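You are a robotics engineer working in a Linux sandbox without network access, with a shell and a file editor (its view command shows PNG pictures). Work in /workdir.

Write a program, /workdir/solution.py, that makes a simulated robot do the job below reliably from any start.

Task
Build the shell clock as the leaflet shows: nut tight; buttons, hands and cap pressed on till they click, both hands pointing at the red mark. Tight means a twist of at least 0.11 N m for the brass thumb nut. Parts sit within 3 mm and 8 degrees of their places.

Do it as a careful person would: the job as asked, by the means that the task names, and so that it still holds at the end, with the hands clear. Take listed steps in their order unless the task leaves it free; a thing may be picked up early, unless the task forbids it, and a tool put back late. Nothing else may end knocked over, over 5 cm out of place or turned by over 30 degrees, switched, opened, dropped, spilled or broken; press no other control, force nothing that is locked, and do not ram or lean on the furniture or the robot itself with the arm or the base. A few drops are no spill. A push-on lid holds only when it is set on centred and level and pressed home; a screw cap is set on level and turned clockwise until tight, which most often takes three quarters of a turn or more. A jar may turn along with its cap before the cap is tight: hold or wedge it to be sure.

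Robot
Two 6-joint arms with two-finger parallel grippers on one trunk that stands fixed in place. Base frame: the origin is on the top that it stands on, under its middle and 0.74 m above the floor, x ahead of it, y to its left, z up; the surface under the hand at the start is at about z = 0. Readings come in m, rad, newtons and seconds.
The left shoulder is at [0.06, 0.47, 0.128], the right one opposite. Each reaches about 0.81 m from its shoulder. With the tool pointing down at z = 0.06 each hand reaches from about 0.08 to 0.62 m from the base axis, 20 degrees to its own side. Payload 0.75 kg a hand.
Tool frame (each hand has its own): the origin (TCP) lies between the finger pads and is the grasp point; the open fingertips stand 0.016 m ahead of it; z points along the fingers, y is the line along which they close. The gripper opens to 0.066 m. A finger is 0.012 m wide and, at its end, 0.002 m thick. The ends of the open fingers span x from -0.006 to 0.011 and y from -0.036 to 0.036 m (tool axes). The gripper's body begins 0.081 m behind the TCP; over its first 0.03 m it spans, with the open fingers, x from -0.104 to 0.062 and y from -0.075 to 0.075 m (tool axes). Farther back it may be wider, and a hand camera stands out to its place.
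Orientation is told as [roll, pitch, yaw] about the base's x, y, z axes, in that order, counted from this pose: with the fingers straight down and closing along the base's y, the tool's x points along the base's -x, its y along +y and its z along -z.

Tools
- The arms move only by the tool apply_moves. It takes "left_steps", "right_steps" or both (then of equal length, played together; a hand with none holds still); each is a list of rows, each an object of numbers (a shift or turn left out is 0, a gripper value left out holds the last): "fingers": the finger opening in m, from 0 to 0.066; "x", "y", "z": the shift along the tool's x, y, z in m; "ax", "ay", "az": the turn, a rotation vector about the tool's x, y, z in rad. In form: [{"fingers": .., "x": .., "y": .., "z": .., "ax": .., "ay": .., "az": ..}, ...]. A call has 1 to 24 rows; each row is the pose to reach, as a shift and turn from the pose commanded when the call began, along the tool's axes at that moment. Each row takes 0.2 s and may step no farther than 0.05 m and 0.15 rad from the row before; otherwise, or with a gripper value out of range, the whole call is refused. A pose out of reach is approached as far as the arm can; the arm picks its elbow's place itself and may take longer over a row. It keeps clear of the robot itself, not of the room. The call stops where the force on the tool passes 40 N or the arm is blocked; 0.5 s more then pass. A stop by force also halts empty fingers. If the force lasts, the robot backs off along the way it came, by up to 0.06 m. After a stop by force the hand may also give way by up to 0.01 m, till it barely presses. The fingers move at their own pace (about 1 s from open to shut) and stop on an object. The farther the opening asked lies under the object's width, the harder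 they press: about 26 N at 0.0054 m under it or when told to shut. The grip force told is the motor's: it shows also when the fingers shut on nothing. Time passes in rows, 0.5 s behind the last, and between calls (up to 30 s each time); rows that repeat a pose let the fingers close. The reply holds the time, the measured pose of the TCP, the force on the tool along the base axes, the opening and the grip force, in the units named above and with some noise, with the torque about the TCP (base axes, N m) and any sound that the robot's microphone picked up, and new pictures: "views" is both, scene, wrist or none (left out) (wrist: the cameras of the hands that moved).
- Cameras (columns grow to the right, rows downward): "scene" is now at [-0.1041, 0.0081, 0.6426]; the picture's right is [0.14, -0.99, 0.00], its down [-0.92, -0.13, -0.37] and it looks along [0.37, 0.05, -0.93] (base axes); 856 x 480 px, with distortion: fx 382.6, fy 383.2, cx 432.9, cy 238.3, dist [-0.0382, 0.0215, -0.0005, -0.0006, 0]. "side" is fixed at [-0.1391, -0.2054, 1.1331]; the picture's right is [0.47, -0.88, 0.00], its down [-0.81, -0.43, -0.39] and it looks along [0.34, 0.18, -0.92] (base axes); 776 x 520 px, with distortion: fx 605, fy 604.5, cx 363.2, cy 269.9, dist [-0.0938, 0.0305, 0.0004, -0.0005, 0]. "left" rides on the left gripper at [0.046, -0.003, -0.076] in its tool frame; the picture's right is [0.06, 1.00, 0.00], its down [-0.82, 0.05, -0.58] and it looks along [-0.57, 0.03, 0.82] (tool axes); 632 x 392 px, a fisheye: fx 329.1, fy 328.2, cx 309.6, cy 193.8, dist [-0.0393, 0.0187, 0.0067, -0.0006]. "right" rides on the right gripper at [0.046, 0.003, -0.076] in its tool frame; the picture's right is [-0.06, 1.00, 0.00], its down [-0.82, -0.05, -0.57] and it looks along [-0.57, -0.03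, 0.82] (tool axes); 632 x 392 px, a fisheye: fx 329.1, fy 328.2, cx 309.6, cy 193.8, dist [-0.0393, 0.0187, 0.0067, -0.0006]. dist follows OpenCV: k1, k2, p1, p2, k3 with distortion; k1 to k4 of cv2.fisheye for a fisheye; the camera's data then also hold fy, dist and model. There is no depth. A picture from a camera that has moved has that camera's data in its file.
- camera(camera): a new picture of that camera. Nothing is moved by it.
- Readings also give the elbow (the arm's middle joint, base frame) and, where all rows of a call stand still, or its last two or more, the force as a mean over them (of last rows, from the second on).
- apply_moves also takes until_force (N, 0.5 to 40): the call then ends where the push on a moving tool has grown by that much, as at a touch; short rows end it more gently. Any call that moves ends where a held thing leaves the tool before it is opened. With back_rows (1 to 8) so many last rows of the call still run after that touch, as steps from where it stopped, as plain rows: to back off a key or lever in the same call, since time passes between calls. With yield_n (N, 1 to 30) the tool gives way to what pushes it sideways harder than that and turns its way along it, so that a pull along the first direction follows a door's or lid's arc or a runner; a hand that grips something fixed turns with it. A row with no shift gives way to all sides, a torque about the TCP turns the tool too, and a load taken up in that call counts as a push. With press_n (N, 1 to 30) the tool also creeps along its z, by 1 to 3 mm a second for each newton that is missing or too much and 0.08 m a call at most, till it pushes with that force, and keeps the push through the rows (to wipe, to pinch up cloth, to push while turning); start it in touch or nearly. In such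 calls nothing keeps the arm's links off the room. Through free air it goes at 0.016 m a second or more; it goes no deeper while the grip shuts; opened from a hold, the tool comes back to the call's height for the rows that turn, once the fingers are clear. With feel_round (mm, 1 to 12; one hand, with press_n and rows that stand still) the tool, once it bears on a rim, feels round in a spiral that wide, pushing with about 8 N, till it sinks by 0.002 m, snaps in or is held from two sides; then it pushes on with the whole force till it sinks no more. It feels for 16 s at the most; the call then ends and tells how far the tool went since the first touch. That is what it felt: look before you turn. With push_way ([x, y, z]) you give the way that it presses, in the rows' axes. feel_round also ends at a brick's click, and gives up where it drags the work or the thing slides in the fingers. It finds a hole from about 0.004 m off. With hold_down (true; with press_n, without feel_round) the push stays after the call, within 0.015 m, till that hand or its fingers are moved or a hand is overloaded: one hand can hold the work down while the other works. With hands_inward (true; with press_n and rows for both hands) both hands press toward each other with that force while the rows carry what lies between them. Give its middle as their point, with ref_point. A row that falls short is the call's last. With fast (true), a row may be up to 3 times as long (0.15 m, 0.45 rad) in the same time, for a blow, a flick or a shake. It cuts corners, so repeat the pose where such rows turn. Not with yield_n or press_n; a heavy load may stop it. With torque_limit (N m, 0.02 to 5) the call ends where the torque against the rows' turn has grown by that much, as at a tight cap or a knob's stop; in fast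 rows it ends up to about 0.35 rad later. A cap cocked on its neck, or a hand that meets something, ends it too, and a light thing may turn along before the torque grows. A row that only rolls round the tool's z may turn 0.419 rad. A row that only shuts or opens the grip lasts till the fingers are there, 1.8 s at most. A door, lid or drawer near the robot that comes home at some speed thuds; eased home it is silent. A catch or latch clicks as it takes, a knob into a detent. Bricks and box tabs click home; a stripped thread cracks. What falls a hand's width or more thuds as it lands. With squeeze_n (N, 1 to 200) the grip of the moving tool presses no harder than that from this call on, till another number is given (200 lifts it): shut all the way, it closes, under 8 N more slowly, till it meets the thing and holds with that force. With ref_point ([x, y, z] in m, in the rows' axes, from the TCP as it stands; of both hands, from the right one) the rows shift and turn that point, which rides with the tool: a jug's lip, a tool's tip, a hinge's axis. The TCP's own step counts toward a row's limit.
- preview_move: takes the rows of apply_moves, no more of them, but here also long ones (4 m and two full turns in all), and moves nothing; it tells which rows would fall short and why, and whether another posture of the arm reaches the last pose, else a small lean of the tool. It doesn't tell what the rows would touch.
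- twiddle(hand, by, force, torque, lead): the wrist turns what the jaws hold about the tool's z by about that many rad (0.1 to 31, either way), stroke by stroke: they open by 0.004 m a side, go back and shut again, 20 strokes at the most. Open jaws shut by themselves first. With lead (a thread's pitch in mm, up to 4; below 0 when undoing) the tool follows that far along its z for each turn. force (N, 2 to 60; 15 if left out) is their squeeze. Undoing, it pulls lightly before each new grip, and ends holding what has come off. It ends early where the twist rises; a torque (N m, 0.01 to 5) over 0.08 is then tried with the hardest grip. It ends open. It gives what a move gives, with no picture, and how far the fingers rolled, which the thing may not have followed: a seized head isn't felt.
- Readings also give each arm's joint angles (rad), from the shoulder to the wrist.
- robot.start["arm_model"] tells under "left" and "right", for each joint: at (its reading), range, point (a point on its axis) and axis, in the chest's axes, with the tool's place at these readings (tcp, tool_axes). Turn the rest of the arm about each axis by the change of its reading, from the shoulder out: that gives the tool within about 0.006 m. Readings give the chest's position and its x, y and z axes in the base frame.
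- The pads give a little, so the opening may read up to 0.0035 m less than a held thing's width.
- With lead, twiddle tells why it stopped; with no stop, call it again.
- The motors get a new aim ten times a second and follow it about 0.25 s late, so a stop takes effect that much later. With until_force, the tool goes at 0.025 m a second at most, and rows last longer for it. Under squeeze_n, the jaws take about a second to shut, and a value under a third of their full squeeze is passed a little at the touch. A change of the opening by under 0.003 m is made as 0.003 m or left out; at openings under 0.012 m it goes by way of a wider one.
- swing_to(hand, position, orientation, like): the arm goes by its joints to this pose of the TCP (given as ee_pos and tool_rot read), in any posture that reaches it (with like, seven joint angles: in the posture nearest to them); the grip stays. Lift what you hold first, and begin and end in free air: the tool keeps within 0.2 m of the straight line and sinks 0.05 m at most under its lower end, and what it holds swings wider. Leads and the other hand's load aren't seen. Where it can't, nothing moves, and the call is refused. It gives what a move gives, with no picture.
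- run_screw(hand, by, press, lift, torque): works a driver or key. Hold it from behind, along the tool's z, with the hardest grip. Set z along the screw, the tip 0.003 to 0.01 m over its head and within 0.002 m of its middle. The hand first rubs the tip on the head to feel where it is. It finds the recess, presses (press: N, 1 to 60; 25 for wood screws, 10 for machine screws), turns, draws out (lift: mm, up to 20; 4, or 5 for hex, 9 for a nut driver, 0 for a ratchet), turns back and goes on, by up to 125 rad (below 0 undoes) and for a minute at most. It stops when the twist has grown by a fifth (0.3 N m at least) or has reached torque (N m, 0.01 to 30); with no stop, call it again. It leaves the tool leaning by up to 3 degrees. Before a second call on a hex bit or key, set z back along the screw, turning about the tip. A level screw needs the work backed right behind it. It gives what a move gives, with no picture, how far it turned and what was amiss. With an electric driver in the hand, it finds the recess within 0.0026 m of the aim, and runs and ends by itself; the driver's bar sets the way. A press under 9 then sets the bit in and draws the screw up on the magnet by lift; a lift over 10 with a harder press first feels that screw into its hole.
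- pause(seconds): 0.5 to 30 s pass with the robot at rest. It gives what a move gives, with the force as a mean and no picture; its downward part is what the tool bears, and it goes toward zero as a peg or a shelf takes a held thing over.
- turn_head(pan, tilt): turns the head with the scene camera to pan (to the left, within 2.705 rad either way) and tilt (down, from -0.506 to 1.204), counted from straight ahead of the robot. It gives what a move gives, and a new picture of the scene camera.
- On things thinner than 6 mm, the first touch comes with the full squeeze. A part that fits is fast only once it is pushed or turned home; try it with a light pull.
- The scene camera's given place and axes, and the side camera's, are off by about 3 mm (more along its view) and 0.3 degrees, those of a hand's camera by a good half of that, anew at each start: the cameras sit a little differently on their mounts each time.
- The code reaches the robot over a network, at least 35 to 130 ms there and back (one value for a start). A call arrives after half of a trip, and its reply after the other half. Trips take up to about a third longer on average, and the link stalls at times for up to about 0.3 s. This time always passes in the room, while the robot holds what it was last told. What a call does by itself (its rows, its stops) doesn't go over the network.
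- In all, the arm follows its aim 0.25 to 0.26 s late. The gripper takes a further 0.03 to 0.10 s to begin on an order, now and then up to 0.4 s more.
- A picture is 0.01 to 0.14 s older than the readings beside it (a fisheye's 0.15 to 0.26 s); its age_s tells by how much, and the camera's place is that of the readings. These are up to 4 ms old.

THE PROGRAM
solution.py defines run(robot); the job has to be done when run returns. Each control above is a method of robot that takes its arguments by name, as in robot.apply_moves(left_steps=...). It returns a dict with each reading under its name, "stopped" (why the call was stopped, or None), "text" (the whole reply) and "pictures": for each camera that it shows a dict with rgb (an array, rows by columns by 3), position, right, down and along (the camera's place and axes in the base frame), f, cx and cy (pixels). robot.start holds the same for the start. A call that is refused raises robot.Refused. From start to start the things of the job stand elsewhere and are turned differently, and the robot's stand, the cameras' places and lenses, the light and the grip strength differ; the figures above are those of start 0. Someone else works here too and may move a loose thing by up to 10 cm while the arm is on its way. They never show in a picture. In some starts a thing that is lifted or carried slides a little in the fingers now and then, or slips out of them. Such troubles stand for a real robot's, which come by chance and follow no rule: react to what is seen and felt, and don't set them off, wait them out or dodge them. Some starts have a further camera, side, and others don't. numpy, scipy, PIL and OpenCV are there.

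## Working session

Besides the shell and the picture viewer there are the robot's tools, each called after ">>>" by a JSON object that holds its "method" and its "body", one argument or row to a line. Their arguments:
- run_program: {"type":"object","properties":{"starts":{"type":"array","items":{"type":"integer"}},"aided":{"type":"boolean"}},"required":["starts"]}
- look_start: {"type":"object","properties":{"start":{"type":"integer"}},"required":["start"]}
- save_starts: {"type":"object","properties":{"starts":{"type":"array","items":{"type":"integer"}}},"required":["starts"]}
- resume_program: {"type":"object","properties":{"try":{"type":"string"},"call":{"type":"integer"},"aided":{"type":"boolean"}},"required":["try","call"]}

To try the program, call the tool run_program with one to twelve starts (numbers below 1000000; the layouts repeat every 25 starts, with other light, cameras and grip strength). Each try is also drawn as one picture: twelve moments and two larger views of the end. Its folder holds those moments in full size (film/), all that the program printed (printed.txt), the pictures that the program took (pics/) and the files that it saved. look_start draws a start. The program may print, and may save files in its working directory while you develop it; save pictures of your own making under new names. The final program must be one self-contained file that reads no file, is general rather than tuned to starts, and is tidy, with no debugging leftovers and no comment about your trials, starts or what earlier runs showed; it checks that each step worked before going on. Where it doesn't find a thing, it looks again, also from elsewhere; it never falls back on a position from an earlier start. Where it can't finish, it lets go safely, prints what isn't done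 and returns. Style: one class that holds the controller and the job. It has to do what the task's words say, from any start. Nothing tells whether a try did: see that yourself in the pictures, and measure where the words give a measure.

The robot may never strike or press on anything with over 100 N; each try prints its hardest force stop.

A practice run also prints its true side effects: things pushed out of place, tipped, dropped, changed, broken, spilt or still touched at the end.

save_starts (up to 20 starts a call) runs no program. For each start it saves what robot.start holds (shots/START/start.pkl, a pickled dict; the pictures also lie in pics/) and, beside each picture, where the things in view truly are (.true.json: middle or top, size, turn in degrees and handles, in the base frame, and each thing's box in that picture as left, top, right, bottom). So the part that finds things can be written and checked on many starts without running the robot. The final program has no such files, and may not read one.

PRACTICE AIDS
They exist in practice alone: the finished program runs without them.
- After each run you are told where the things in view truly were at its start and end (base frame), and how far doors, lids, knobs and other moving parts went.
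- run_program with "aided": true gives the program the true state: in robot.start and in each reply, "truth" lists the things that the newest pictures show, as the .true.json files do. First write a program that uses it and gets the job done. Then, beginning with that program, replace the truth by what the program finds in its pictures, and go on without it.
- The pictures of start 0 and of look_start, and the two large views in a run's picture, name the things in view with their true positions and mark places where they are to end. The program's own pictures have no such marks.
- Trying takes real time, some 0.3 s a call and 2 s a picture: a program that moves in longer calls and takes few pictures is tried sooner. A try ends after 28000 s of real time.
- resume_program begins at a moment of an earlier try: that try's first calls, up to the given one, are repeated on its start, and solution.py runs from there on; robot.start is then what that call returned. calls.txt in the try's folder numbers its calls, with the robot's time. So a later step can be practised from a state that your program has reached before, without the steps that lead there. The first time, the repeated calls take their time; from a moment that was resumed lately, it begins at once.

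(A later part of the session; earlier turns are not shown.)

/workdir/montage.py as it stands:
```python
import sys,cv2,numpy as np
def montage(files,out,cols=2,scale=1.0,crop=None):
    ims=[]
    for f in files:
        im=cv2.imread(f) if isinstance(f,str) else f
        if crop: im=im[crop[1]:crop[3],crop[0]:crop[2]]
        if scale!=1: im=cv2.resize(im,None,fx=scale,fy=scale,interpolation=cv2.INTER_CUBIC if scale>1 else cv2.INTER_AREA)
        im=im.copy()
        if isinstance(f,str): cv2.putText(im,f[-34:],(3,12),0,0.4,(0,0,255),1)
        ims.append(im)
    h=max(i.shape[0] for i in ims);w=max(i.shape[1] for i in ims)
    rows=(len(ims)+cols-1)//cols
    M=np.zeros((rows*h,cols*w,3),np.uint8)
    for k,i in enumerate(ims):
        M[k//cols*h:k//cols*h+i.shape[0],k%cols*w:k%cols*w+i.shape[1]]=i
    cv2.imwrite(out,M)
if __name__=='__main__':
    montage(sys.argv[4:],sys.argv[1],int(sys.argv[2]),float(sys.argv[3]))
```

View /workdir/runs/002_start2/pics/000_scene.png

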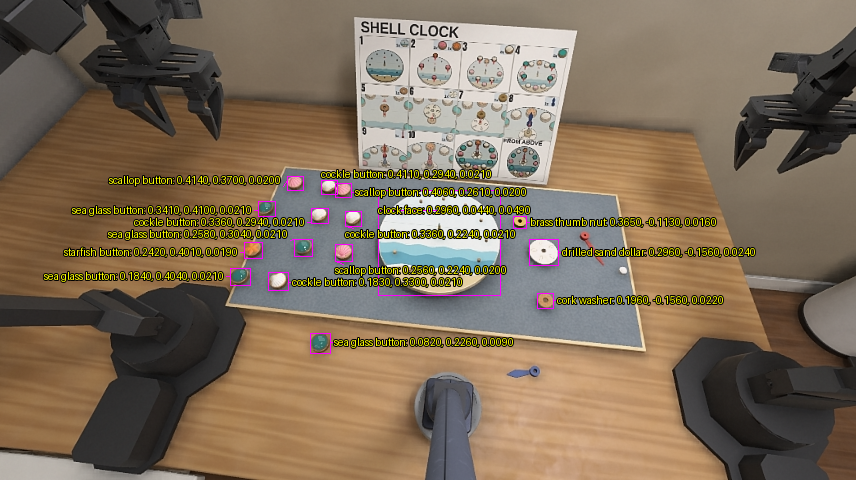

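View /workdir/view/b.png

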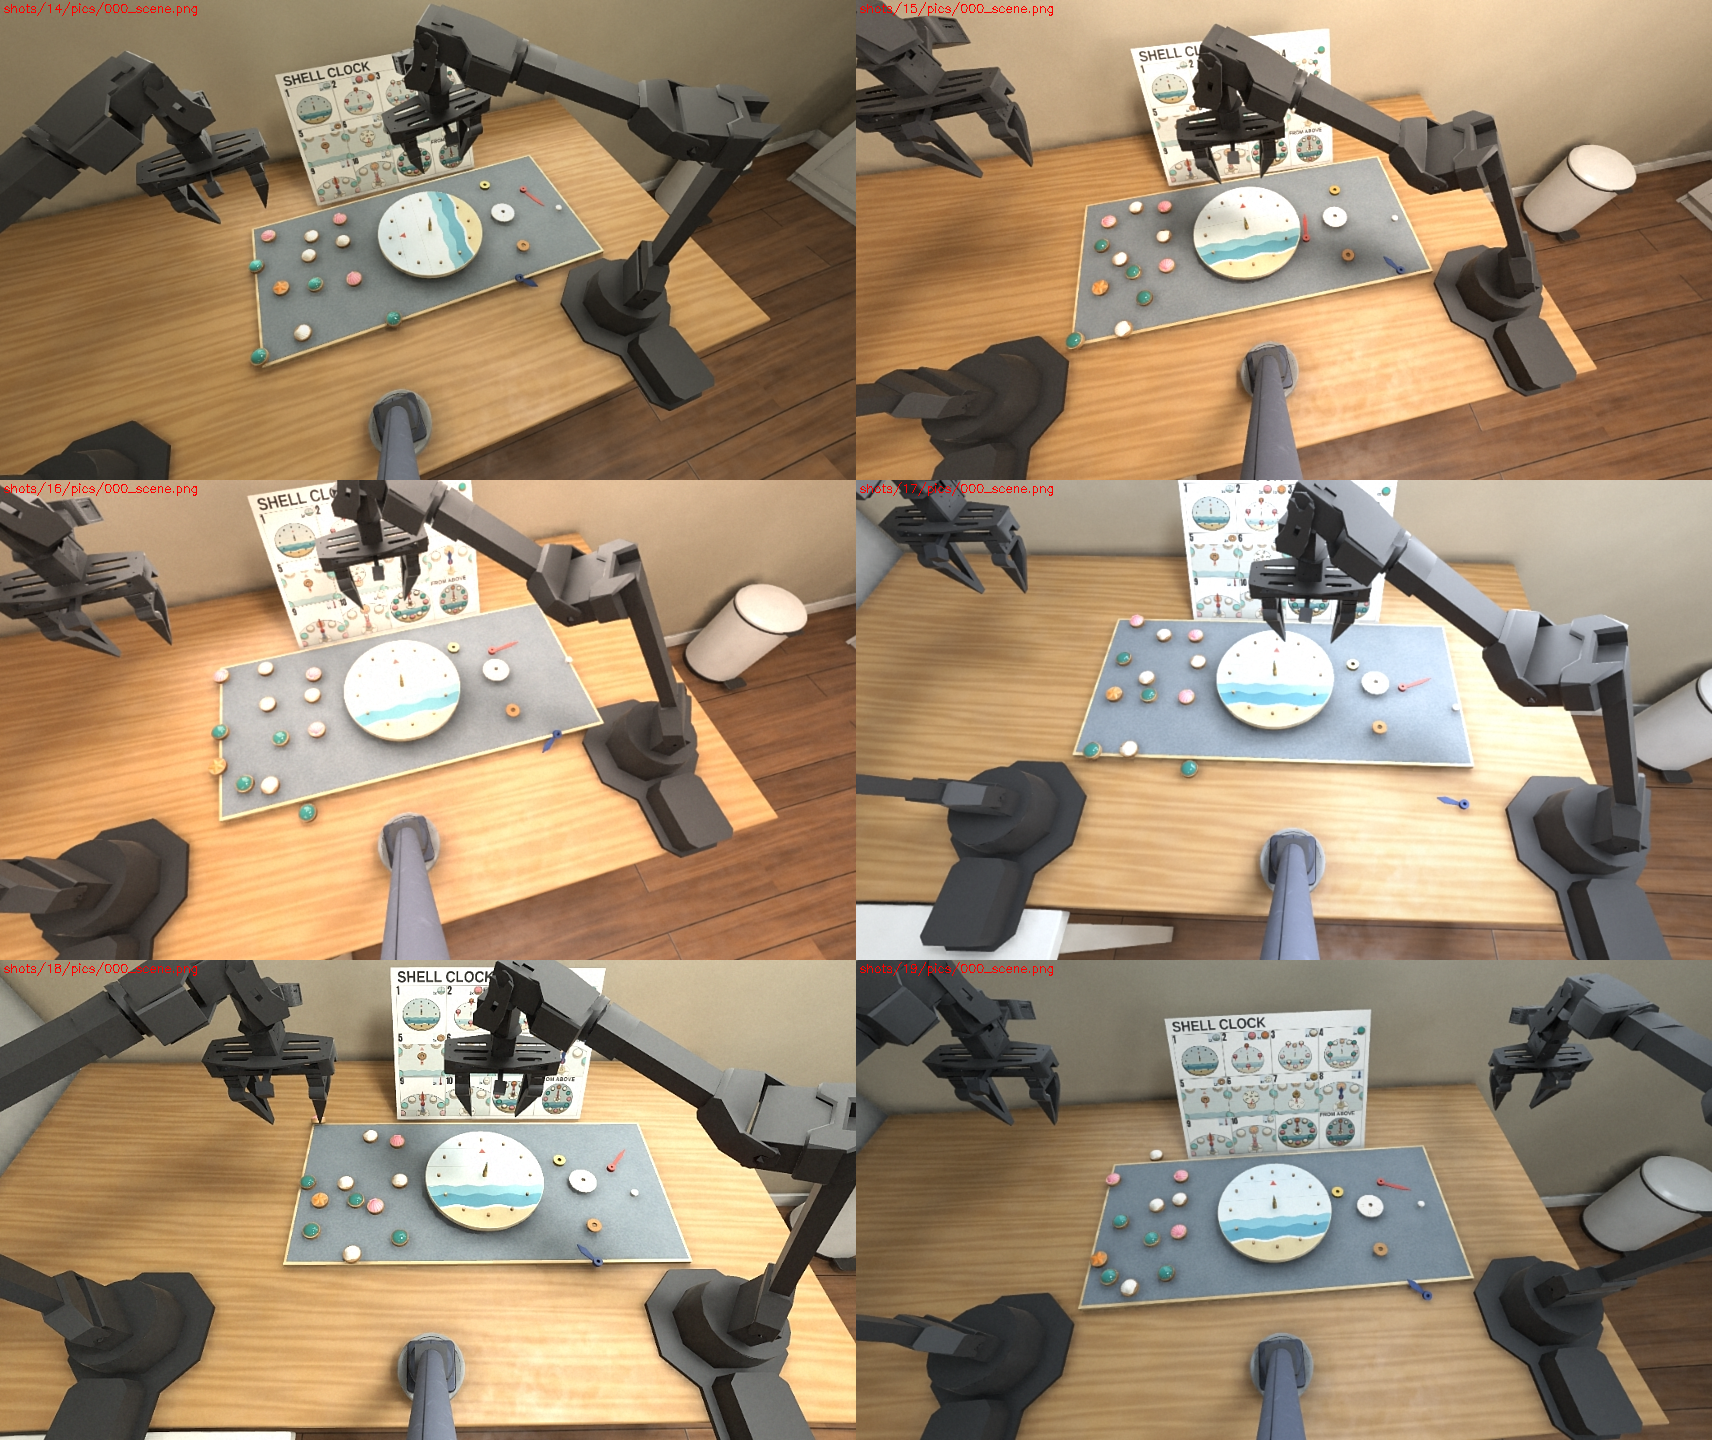

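```bash
mkdir -p /workdir/dev; cd /workdir; cat > dev/base.py <<'E'
import numpy as np, cv2, time, os, sys, json, pickle
from scipy.spatial.transform import Rotation as Rot
R0=np.diag([-1.,1,-1])
def rpy(r): return Rot.from_euler('xyz',r).as_matrix()@R0
def down(yaw=0,pitch=0,roll=0): return Rot.from_euler('z',yaw).as_matrix()@Rot.from_euler('y',pitch).as_matrix()@Rot.from_euler('x',roll).as_matrix()@R0
np.set_printoptions(precision=4,suppress=True,linewidth=200)
class X:
    def __init__(s,robot):
        s.r=robot; s.last=robot.start; s.n=0; s.log=[]
        s.cmd={h:s.pose(h) for h in ('left','right')}
    def pose(s,h): return np.array(s.last[h+'_ee_pos']),rpy(s.last[h+'_tool_rot'])
    def call(s,name,**k):
        o=getattr(s.r,name)(**k); s.n+=1
        s.last={**s.last,**o}; s.o=o
        s.log.append((name,k,{a:b for a,b in o.items()}))
        return o
    def save(s): pickle.dump((s.r.start,s.log),open('log.pkl','wb'))
    def go(s,h,p=None,R=None,fingers=None,step=0.03,hold=0,astep=0.12,**k):
        p0,Q=s.cmd[h]
        p=p0 if p is None else np.array(p,float); R=Q if R is None else R
        d=Q.T@(p-p0); w=Rot.from_matrix(Q.T@R).as_rotvec()
        n=int(max(1,np.ceil(np.linalg.norm(d)/step),np.ceil(np.linalg.norm(w)/astep)))
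        if n+hold>24:
            f=20/n
            s.go(h,p0+(p-p0)*f,Q@Rot.from_rotvec(w*f).as_matrix(),fingers,step*1.001,0,astep*1.001)
            return s.go(h,p,R,fingers,step,hold,astep,**k)
        rows=[]
        for i in range(1,n+hold+1):
            f=min(1,i/n)
            row=dict(zip(('x','y','z','ax','ay','az'),map(float,np.r_[d*f,w*f])))
            if fingers is not None: row['fingers']=fingers
            rows.append(row)
        o=s.call('apply_moves',**{h+'_steps':rows},**k)
        s.cmd[h]=(p,R)
        s.rep(h)
        return o
    def rep(s,h):
        p,R=s.pose(h); o=s.last
        print(s.n,h,'t',o['time'],'p',p,'err',(p-s.cmd[h][0])*1000,'rerr',np.degrees(Rot.from_matrix(R@s.cmd[h][1].T).as_rotvec()).round(1),'F',o[h+'_contact_force'],'T',o[h+'_wrist_torque'],'op',o[h+'_opening'],o[h+'_finger_force'],'stop',s.o['stopped'])
    def truth(s,name): return [t for t in s.r.start['truth'] if name in t['name']]
E
cat > dev/e1.py <<'E'
def run(robot):
    print(os.getcwd(),os.listdir('.'),os.path.exists('/workdir/dev'),os.cpu_count())
    print(robot.start.keys()); print(robot.start.get('truth'))
    x=X(robot)
    t0=time.time()
    o=x.call('turn_head',pan=0.0,tilt=1.1); print(o['text'], o.keys(), time.time()-t0)
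    o=x.go('left',[0.30,0.10,0.22],down(0,-0.6),views='wrist'); print(o['text'], time.time()-t0)
    o=x.go('left',[0.40,0.12,0.20],down(0,-0.6),views='wrist')
    o=x.go('left',[0.40,-0.02,0.20],down(0,-0.6),views='wrist')
    o=x.go('left',[0.40,-0.02,0.13],down(0,-0.7),views='wrist')
    o=x.go('left',[0.40,0.10,0.13],down(0,-0.7),views='wrist')
    o=x.go('left',[0.26,0.044,0.2],down(0,0),views='wrist')
    o=x.go('left',[0.26,0.044,0.13],down(0,0),views='wrist')
    o=x.go('left',[0.30,0.044,0.11],down(0,0),views='wrist')
    o=x.go('left',[0.30,0.134,0.075],down(0,0),views='wrist')
    o=x.go('left',[0.30,0.134,0.15],down(0,0))
    o=x.go('left',[0.256,0.26,0.10],down(0,0),views='wrist')
    o=x.go('left',[0.256,0.224,0.06],down(0,0),views='wrist')
    o=x.go('left',[0.256,0.224,0.15],down(0,0))
    o=x.go('left',[0.24,0.24,0.08],down(-1.2,-0.6),views='wrist')
    o=x.go('left',[0.25,0.16,0.07],down(-1.2,-0.7),views='wrist')
    o=x.go('left',[0.25,0.35,0.2],down(0,0))
    o=x.go('right',[0.296,-0.156,0.15],down(0,0),views='wrist')
    o=x.go('right',[0.296,-0.156,0.07],down(0,0),views='wrist')
    o=x.go('right',[0.365,-0.13,0.06],down(0,0),views='wrist')
    o=x.go('right',[0.196,-0.156,0.06],down(0,0),views='wrist')
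    o=x.go('right',[0.32,-0.25,0.06],down(0,0),views='wrist')
    o=x.go('right',[0.28,-0.31,0.06],down(0,0),views='wrist')
    o=x.go('right',[0.10,-0.15,0.06],down(1.2,0),views='wrist')
    o=x.go('right',[0.20,-0.25,0.06],down(0.8,-0.8),views='wrist')
    o=x.go('right',[0.25,-0.33,0.06],down(0.8,-0.8),views='wrist')
    print(time.time()-t0)
    x.save()
E
cat dev/base.py dev/e1.py > solution.py
```

```text
(no output)
```

>>> {"method": "run_program", "body": {
  "starts": [2],
  "aided": true
}}

```text
start 2: the program ran to its end; ended at 45 s after 26 calls; force stops 0; side effects: none; picture: runs/004_start2/film.png
truly, at the start (base frame, m): clock face middle [0.296, 0.044, 0.049], turned -90.0 degrees; cork washer middle [0.196, -0.156, 0.022], turned 90.0 degrees; drilled sand dollar middle [0.296, -0.156, 0.024], turned 90.0 degrees; starfish button middle [0.242, 0.401, 0.019], turned -126.0 degrees; scallop button middle [0.414, 0.37, 0.02], turned 141.0 degrees; scallop button middle [0.256, 0.224, 0.02], turned -90.0 degrees; scallop button middle [0.406, 0.261, 0.02], turned 172.0 degrees; cockle button middle [0.336, 0.224, 0.021], turned -90.0 degrees; cockle button middle [0.183, 0.33, 0.021], turned 163.0 degrees; cockle button middle [0.336, 0.294, 0.021], turned -90.0 degrees; cockle button middle [0.411, 0.294, 0.021], turned -90.0 degrees; sea glass button middle [0.082, 0.226, 0.009], turned -148.0 degrees; sea glass button middle [0.341, 0.41, 0.021], turned 45.0 degrees; sea glass button middle [0.258, 0.304, 0.021], turned 50.0 degrees; sea glass button middle [0.184, 0.404, 0.021], turned 92.0 degrees; brass thumb nut middle [0.365, -0.113, 0.016], turned -58.0 degrees
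truly, at the end (base frame, m): clock face middle [0.292, 0.104, 0.049], turned -90.0 degrees; cork washer middle [0.196, -0.156, 0.022], turned 90.0 degrees; drilled sand dollar middle [0.296, -0.156, 0.024], turned 90.0 degrees; starfish button middle [0.242, 0.401, 0.019], turned -126.0 degrees; scallop button middle [0.414, 0.37, 0.02], turned 141.0 degrees; scallop button middle [0.256, 0.224, 0.02], turned -90.0 degrees; scallop button middle [0.406, 0.261, 0.02], turned 172.0 degrees; cockle button middle [0.336, 0.224, 0.021], turned -90.0 degrees; cockle button middle [0.183, 0.33, 0.021], turned 163.0 degrees; cockle button middle [0.336, 0.294, 0.021], turned -90.0 degrees; cockle button middle [0.411, 0.294, 0.021], turned -90.0 degrees; sea glass button middle [0.082, 0.226, 0.009], turned -148.0 degrees; sea glass button middle [0.341, 0.41, 0.021], turned 45.0 degrees; sea glass button middle [0.258, 0.304, 0.021], turned 50.0 degrees; sea glass button middle [0.184, 0.404, 0.021], turned 92.0 degrees; brass thumb nut middle [0.365, -0.113, 0.016], turned -58.0 degrees
0.6] F [2.1, -7.8, 1.6] T [0.18, 0.05, 0.08] op 0.0661 0.0 stop None
11 left t 16.9 p [0.2989 0.136  0.1388] err [ -1.1   2.  -11.2] rerr [ 1.9  0.6 -0.1] F [-0.5, -0.2, -4.3] T [-0.03, 0.02, 0.08] op 0.0661 0.0 stop None
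12 left t 18.5 p [0.259  0.2577 0.0999] err [ 3.  -2.3 -0.1] rerr [ 0.7 -0.1  0. ] F [2.6, -3.9, 0.1] T [0.04, 0.0, 0.07] op 0.0661 0.1 stop None
13 left t 19.5 p [0.2552 0.2276 0.0597] err [-0.8  3.6 -0.3] rerr [ 0.8 -0.  -0.1] F [-1.8, 3.7, -0.7] T [0.0, 0.02, -0.04] op 0.0661 0.0 stop None
14 left t 20.8 p [0.2558 0.2268 0.1414] err [-0.2  2.8 -8.6] rerr [ 1.5  0.4 -0. ] F [0.1, 0.6, -2.4] T [-0.04, 0.01, -0.02] op 0.0661 0.1 stop None
15 left t 23.8 p [0.241  0.2398 0.0802] err [ 1.  -0.2  0.2] rerr [ 0.3 -0.4 -0.4] F [1.8, -2.5, 0.2] T [0.04, 0.04, 0.0] op 0.0661 0.0 stop None
16 left t 25.1 p [0.2505 0.1653 0.0662] err [ 0.5  5.3 -3.8] rerr [ 1.1 -0.1  0.1] F [-2.0, 3.3, 1.6] T [0.0, 0.03, -0.03] op 0.0661 0.0 stop None
17 left t 28.1 p [0.2464 0.3491 0.1958] err [-3.6 -0.9 -4.2] rerr [ 0.3  0.1 -0.7] F [-1.8, 2.1, -2.9] T [-0.04, 0.02, -0.07] op 0.0661 0.1 stop None
18 right t 31.1 p [ 0.2945 -0.1595  0.1474] err [-1.5 -3.5 -2.6] rerr [-1.  -0.3  0.2] F [-3.3, -4.8, -0.8] T [0.04, 0.01, 0.08] op 0.0661 0.1 stop None
19 right t 32.4 p [ 0.298  -0.1547  0.0726] err [2.  1.3 2.6] rerr [-0.3 -0.9  0.3] F [1.1, 1.5, 2.4] T [-0.01, 0.04, 0.03] op 0.0661 0.1 stop None
20 right t 33.6 p [ 0.3635 -0.134   0.0558] err [-1.5 -4.  -4.2] rerr [-1.  -0.3 -0.2] F [-4.4, -4.1, 0.1] T [0.05, 0.01, -0.04] op 0.0661 0.0 stop None
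21 right t 35.4 p [ 0.1996 -0.1566  0.0545] err [ 3.6 -0.6 -5.5] rerr [-1.2 -0.6  0.1] F [2.5, 4.6, -1.6] T [-0.03, 0.03, 0.06] op 0.0661 0.0 stop None
22 right t 37.3 p [ 0.3189 -0.2543  0.0592] err [-1.1 -4.3 -0.8] rerr [-0.8 -0.5 -0.2] F [-4.2, -2.9, -0.9] T [-0.02, -0.06, -0.04] op 0.0661 0.1 stop None
23 right t 38.5 p [ 0.2842 -0.3101  0.0601] err [ 4.2 -0.1  0.1] rerr [-0.7 -0.4 -0. ] F [3.0, 3.4, -0.4] T [-0.05, 0.0, -0.05] op 0.0661 0.1 stop None
24 right t 41.1 p [ 0.1049 -0.1581  0.0541] err [ 4.9 -8.1 -5.9] rerr [-1.  -0.9 -0.6] F [-1.2, -3.6, -0.4] T [0.02, -0.05, -0.06] op 0.0661 0.1 stop None
25 right t 43.4 p [ 0.2023 -0.2507  0.0592] err [ 2.3 -0.7 -0.8] rerr [-0.6 -0.4 -0.4] F [-0.6, 3.1, 0.8] T [-0.07, 0.0, -0.02] op 0.0661 0.0 stop None
26 right t 45.1 p [ 0.2291 -0.2924  0.0607] err [-20.9  37.6   0.7] rerr [-0.5 -0.7 -0. ] F [0.7, 3.0, 0.1] T [-0.03, 0.0, 0.09] op 0.0661 0.1 stop None
85.26190423965454
```

```bash
cd /workdir; ls runs/004_start2 runs/004_start2/pics; cat runs/004_start2/printed.txt | cut -c1-600; cat runs/004_start2/calls.txt | cut -c1-300 | head -30
```

```text
runs/004_start2:
calls.txt
film
film.png
log.pkl
pics
printed.txt
solution.py

runs/004_start2/pics:
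000_left.json
000_left.png
000_right.json
000_right.png
000_scene.json
000_scene.png
000_side.json
000_side.png
001_scene.json
001_scene.png
002_left.json
002_left.png
003_left.json
003_left.png
004_left.json
004_left.png
006_left.json
006_left.png
007_left.json
007_left.png
008_left.json
008_left.png
009_left.json
009_left.png
011_left.json
011_left.png
012_left.json
012_left.png
014_left.json
014_left.png
016_left.json
016_left.png
018_left.json
018_left.png
020_left.json
020_left.png
022_right.json
022_right.png
024_right.json
024_right.png
025_right.json
025_right.png
026_right.json
026_right.png
027_right.json
027_right.png
029_right.json
029_right.png
030_right.json
030_right.png
031_right.json
031_right.png
033_right.json
033_right.png
/workdir/runs/004_start2 ['.link', 'solution.py', 'printed.txt', 'pics'] True 2
dict_keys(['stopped', 'text', 'time', 'left_ee_pos', 'left_tool_rot', 'left_contact_force', 'left_wrist_torque', 'left_opening', 'left_finger_force', 'left_joint angles', 'left_elbow', 'right_ee_pos', 'right_tool_rot', 'right_contact_force', 'right_wrist_torque', 'right_opening', 'right_finger_force', 'right_joint angles', 'right_elbow', 'chest position', 'chest axes', 'head pan, tilt', 'truth', 'pictures', 'arm_model'])
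[{'name': 'clock face', 'centre': [0.296, 0.044, 0.049], 'size': [0.23, 0.23, 0.074], 'yaw': -90.0, 'tilt': 0, 'foot_top_z': [0.012, 0.087]}, {'name': 'cork washer', 'centre': [0.196, -0.156, 0.022], 'size': [0.028, 0.028, 0.004], 'yaw': 90.0, 'tilt': 0, 'foot_top_z': [0.02, 0.024]}, {'name': 'drilled sand dollar', 'centre': [0.296, -0.156, 0.024], 'size': [0.054, 0.054, 0.007], 'yaw': 90.0, 'tilt': 0, 'foot_top_z': [0.02, 0.027]}, {'name': 'starfish button', 'centre': [0.242, 0.401, 0.019], 'size': [0.032, 0.032, 0.013], 'yaw': -126.0, 'tilt': 0, 'foot_top_z': [0.012, 0.025]}, {'name': 'scall
time: 1.2
left_ee_pos: [0.2807, 0.3926, 0.2912]
left_tool_rot: [0.005, 0.018, 0.0]
left_contact_force: [-0.9, -0.1, -1.6]
left_wrist_torque: [0.05, -0.05, 0.1]
left_opening: 0.0661
left_finger_force: 0.1
left_joint angles: [0.337, -0.38, 0.0, 1.742, 0.002, 1.798, 0.335]
left_elbow: [0.007, 0.4879, 0.4289]
right_ee_pos: [0.3946, -0.4698, 0.202]
right_tool_rot: [0.0, 0.021, 0.007]
right_contact_force: [0.1, 1.0, -0.3]
right_wrist_torque: [-0.07, -0.02, -0.02]
right_opening: 0.0661
right_finger_force: 0.1
right_joint angles: [0.0, -0.065, 0.0, 1.735, 0.0, 1.494, -0.007]
right_elbow: [0.1, -0.4701, 0.4311]
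chest position: [0.0001, -0.0001, 0.128]
chest axes: [[1.0, 0.0, 0.0], [0.0, 1.0, 0.0], [0.0, 0.0, 1.0]]
head pan, tilt: [0.002, 1.101] dict_keys(['stopped', 'text', 'time', 'left_ee_pos', 'left_tool_rot', 'left_contact_force', 'left_wrist_torque', 'left_opening', 'left_finger_force', 'left_joint angles', 'left_elbow', 'right_ee_pos', 'right_tool_rot', 'right_contact_force', 'right_wrist_torque', 'right_opening', 'right_finger_force', 'right_joint angles', 'right_elbow', 'chest position', 'chest axes', 'head pan, tilt', 'truth', 'pictures']) 2.4247286319732666
2 left t 4.1 p [0.3008 0.1022 0.2156] err [ 0.8  2.2 -4.4] rerr [ 1.2  0.  -0.1] F [-1.1, 5.7, -2.4] T [0.06, 0.09, -0.05] op 0.0661 0.0 stop None
time: 4.1
left_ee_pos: [0.3008, 0.1022, 0.2156]
left_tool_rot: [0.026, -0.599, -0.017]
left_contact_force: [-1.1, 5.7, -2.4]
left_wrist_torque: [0.06, 0.09, -0.05]
left_opening: 0.0661
left_finger_force: 0.0
left_joint angles: [1.239, 0.12, 0.0, 1.578, -0.593, 1.297, 1.351]
left_elbow: [0.091, 0.38, 0.419]
right_ee_pos: [0.3945, -0.4698, 0.202]
right_tool_rot: [0.0, 0.021, 0.005]
right_contact_force: [0.2, -0.3, 0.0]
right_wrist_torque: [-0.04, 0.0, -0.04]
right_opening: 0.0661
right_finger_force: 0.1
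right_joint angles: [0.0, -0.065, 0.0, 1.735, 0.0, 1.494, -0.007]
right_elbow: [0.1, -0.4701, 0.4311]
left joints allow a turn about the tool's z of: [4.363, -1.571]
chest position: [0.0001, -0.0001, 0.128]
chest axes: [[1.0, 0.0, 0.0], [0.0, 1.0, 0.0], [0.0, 0.0, 1.0]]
head pan, tilt: [0.002, 1.101] 6.5505993366241455
3 left t 5.6 p [0.3983 0.1235 0.1958] err [-1.7  3.5 -4.2] rerr [1.  0.1 0.3] F [-2.8, 4.9, -1.4] T [0.03, -0.04, 0.11] op 0.0661 0.1 stop None
4 left t 7.2 p [ 0.4027 -0.0167  0.1948] err [ 2.7  3.3 -5.2] rerr [ 1.1 -0.1  0.2] F [-4.6, 10.4, -3.2] T [-0.03, -0.03, 0.04] op 0.0661 0.1 stop None
5 left t 8.4 p [ 0.4034 -0.0188  0.1149] err [  3.4   1.2 -15.1] rerr [1.9 0.8 0.2] F [3.9, -10.0, 0.1] T [0.06, 0.05, -0.04] op 0.0661 0.1 stop None
6 left t 10.1 p [0.4003 0.0966 0.1201] err [ 0.3 -3.4 -9.9] rerr [ 1.5  0.5 -0.1] F [3.2, -5.6, -0.4] T [0.01, 0.01, 0.03] op 0.0661 0.1 stop None
7 left t 11.9 p [0.2633 0.0479 0.1959] err [ 3.3  3.9 -4.1] rerr [ 1.2 -0.7  0.3] F [-3.4, 6.5, -1.9] T [0.02, -0.06, 0.04] op 0.0661 0.0 stop None
8 left t 13.2 p [0.2633 0.046  0.1335] err [3.3 2.  3.5] rerr [ 0.5 -0.8  0.2] F [1.0, -0.4, 2.6] T [0.05, -0.02, -0.02] op 0.0661 0.1 stop None
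9 left t 14.2 p [0.2996 0.0483 0.1067] err [-0.4  4.3 -3.3] rerr [ 1.4 -0.2  0.2] F [-3.7, 6.7, -1.3] T [0.07, -0.02, 0.04] op 0.0661 0.1 stop None
10 left t 15.6 p [0.2967 0.1238 0.078 ] err [ -3.3 -10.2   3. ] rerr [-0.6 -0.6 -0.6] F [2.1, -7.8, 1.6] T [0.18, 0.05, 0.08] op 0.0661 0.0 stop None
11 left t 16.9 p [0.2989 0.136  0.1388] err [ -1.1   2.  -11.2] rerr [ 1.9  0.6 -0.1] F [-0.5, -0.2, -4.3] T [-0.03, 0.02, 0.08] op 0.0661 0.0 stop None
12 left t 18.5 p [0.259  0.2577 0.0999] err [ 3.  -2.3 -0.1] rerr [ 0.7 -0.1  0. ] F [2.6, -3.9, 0.1] T [0.04, 0.0, 0.07] op 0.0661 0.1 stop None
13 left t 19.5 p [0.2552 0.2276 0.0597] err [-0.8  3.6 -0.3] rerr [ 0.8 -0.  -0.1] F [-1.8, 3.7, -0.7] T [0.0, 0.02, -0.04] op 0.0661 0.0 stop None
14 left t 20.8 p [0.2558 0.2268 0.1414] err [-0.2  2.8 -8.6] rerr [ 1.5  0.4 -0. ] F [0.1, 0.6, -2.4] T [-0.04, 0.01, -0.02] op 0.0661 0.1 stop None
15 left t 23.8 p [0.241  0.2398 0.0802] err [ 1.  -0.2  0.2] rerr [ 0.3 -0.4 -0.4] F [1.8, -2.5, 0.2] T [0.04, 0.04, 0.0] op 0.0661 0.0 stop None
16 left t 25.1 p [0.2505 0.1653 0.0662] err [ 0.5  5.3 -3.8] rerr [ 1.1 -0.1  0.1] F [-2.0, 3.3, 1.6] T [0.0, 0.03, -0.03] op 0.0661 0.0 stop None
17 left t 28.1 p [0.2464 0.3491 0.1958] err [-3.6 -0.9 -4.2] rerr [ 0.3  0.1 -0.7] F [-1.8, 2.1, -2.9] T [-0.04, 0.02, -0.07] op 0.0661 0.1 stop None
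18 right t 31.1 p [ 0.2945 -0.1595  0.1474] err [-1.5 -3.5 -2.6] rerr [-1.  -0.3  0.2] F [-3.3, -4.8, -0.8] T [0.04, 0.01, 0.08] op 0.0661 0.1 stop None
19 right t 32.4 p [ 0.298  -0.1547  0.0726] err [2.  1.3 2.6] rerr [-0.3 -0.9  0.3] F [1.1, 1.5, 2.4] T [-0.01, 0.04, 0.03] op 0.0661 0.1 stop None
20 right t 33.6 p [ 0.3635 -0.134   0.0558] err [-1.5 -4.  -4.2] rerr [-1.  -0.3 -0.2] F [-4.4, -4.1, 0.1] T [0.05, 0.01, -0.04] op 0.0661 0.0 stop None
21 right t 35.4 p [ 0.1996 -0.1566  0.0545] err [ 3.6 -0.6 -5.5] rerr [-1.2 -0.6  0.1] F [2.5, 4.6, -1.6] T [-0.03, 0.03, 0.06] op 0.0661 0.0 stop None
22 right t 37.3 p [ 0.3189 -0.2543  0.0592] err [-1.1 -4.3 -0.8] rerr [-0.8 -0.5 -0.2] F [-4.2, -2.9, -0.9] T [-0.02, -0.06, -0.04] op 0.0661 0.1 stop None
23 right t 38.5 p [ 0.2842 -0.3101  0.0601] err [ 4.2 -0.1  0.1] rerr [-0.7 -0.4 -0. ] F [3.0, 3.4, -0.4] T [-0.05, 0.0, -0.05] op 0.0661 0.1 stop None
24 right t 41.1 p [ 0.1049 -0.1581  0.0541] err [ 4.9 -8.1 -5.9] rerr [-1.  -0.9 -0.6] F [-1.2, -3.6, -0.4] T [0.02, -0.05, -0.06] op 0.0661 0.1 stop None
25 right t 43.4 p [ 0.2023 -0.2507  0.0592] err [ 2.3 -0.7 -0.8] rerr [-0.6 -0.4 -0.4] F [-0.6, 3.1, 0.8] T [-0.07, 0.0, -0.02] op 0.0661 0.0 stop None
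26 right t 45.1 p [ 0.2291 -0.2924  0.0607] err [-20.9  37.6   0.7] rerr [-0.5 -0.7 -0. ] F [0.7, 3.0, 0.1] T [-0.03, 0.0, 0.09] op 0.0661 0.1 stop None
85.26190423965454
1 1.2 s turn_head
2 4.1 s apply_moves
3 5.6 s apply_moves
4 7.2 s apply_moves
5 8.4 s apply_moves
6 10.1 s apply_moves
7 11.9 s apply_moves
8 13.2 s apply_moves
9 14.2 s apply_moves
10 15.6 s apply_moves
11 16.9 s apply_moves
12 18.5 s apply_moves
13 19.5 s apply_moves
14 20.8 s apply_moves
15 23.8 s apply_moves
16 25.1 s apply_moves
17 28.1 s apply_moves
18 31.1 s apply_moves
19 32.4 s apply_moves
20 33.6 s apply_moves
21 35.4 s apply_moves
22 37.3 s apply_moves
23 38.5 s apply_moves
24 41.1 s apply_moves
25 43.4 s apply_moves
26 45.1 s apply_moves
```

View /workdir/runs/004_start2/film.png

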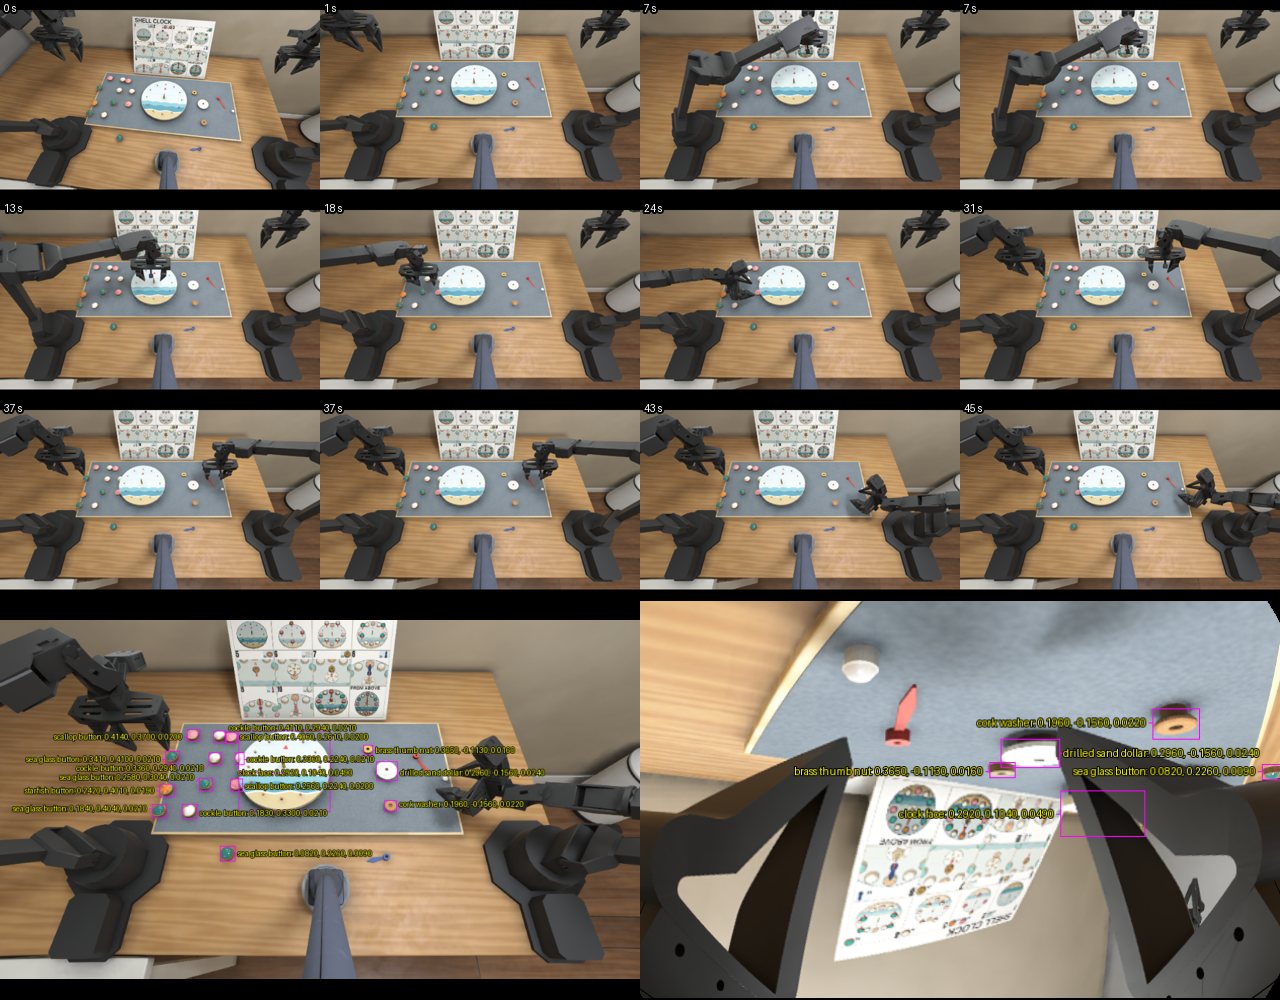

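```bash
cd /workdir; python3 - <<'E'
import cv2,glob
from montage import montage
fs=sorted(glob.glob('runs/004_start2/pics/0*_left.png'))[1:]
montage([cv2.imread(f)[::-1,::-1] for f in fs[1:5]],'view/a.png',2,1.5)
montage(fs[5:],'view/b.png',3,1)
fs=sorted(glob.glob('runs/004_start2/pics/0*_right.png'))[1:]
montage(fs,'view/c.png',3,1)
E
```

```text
(no output)
```

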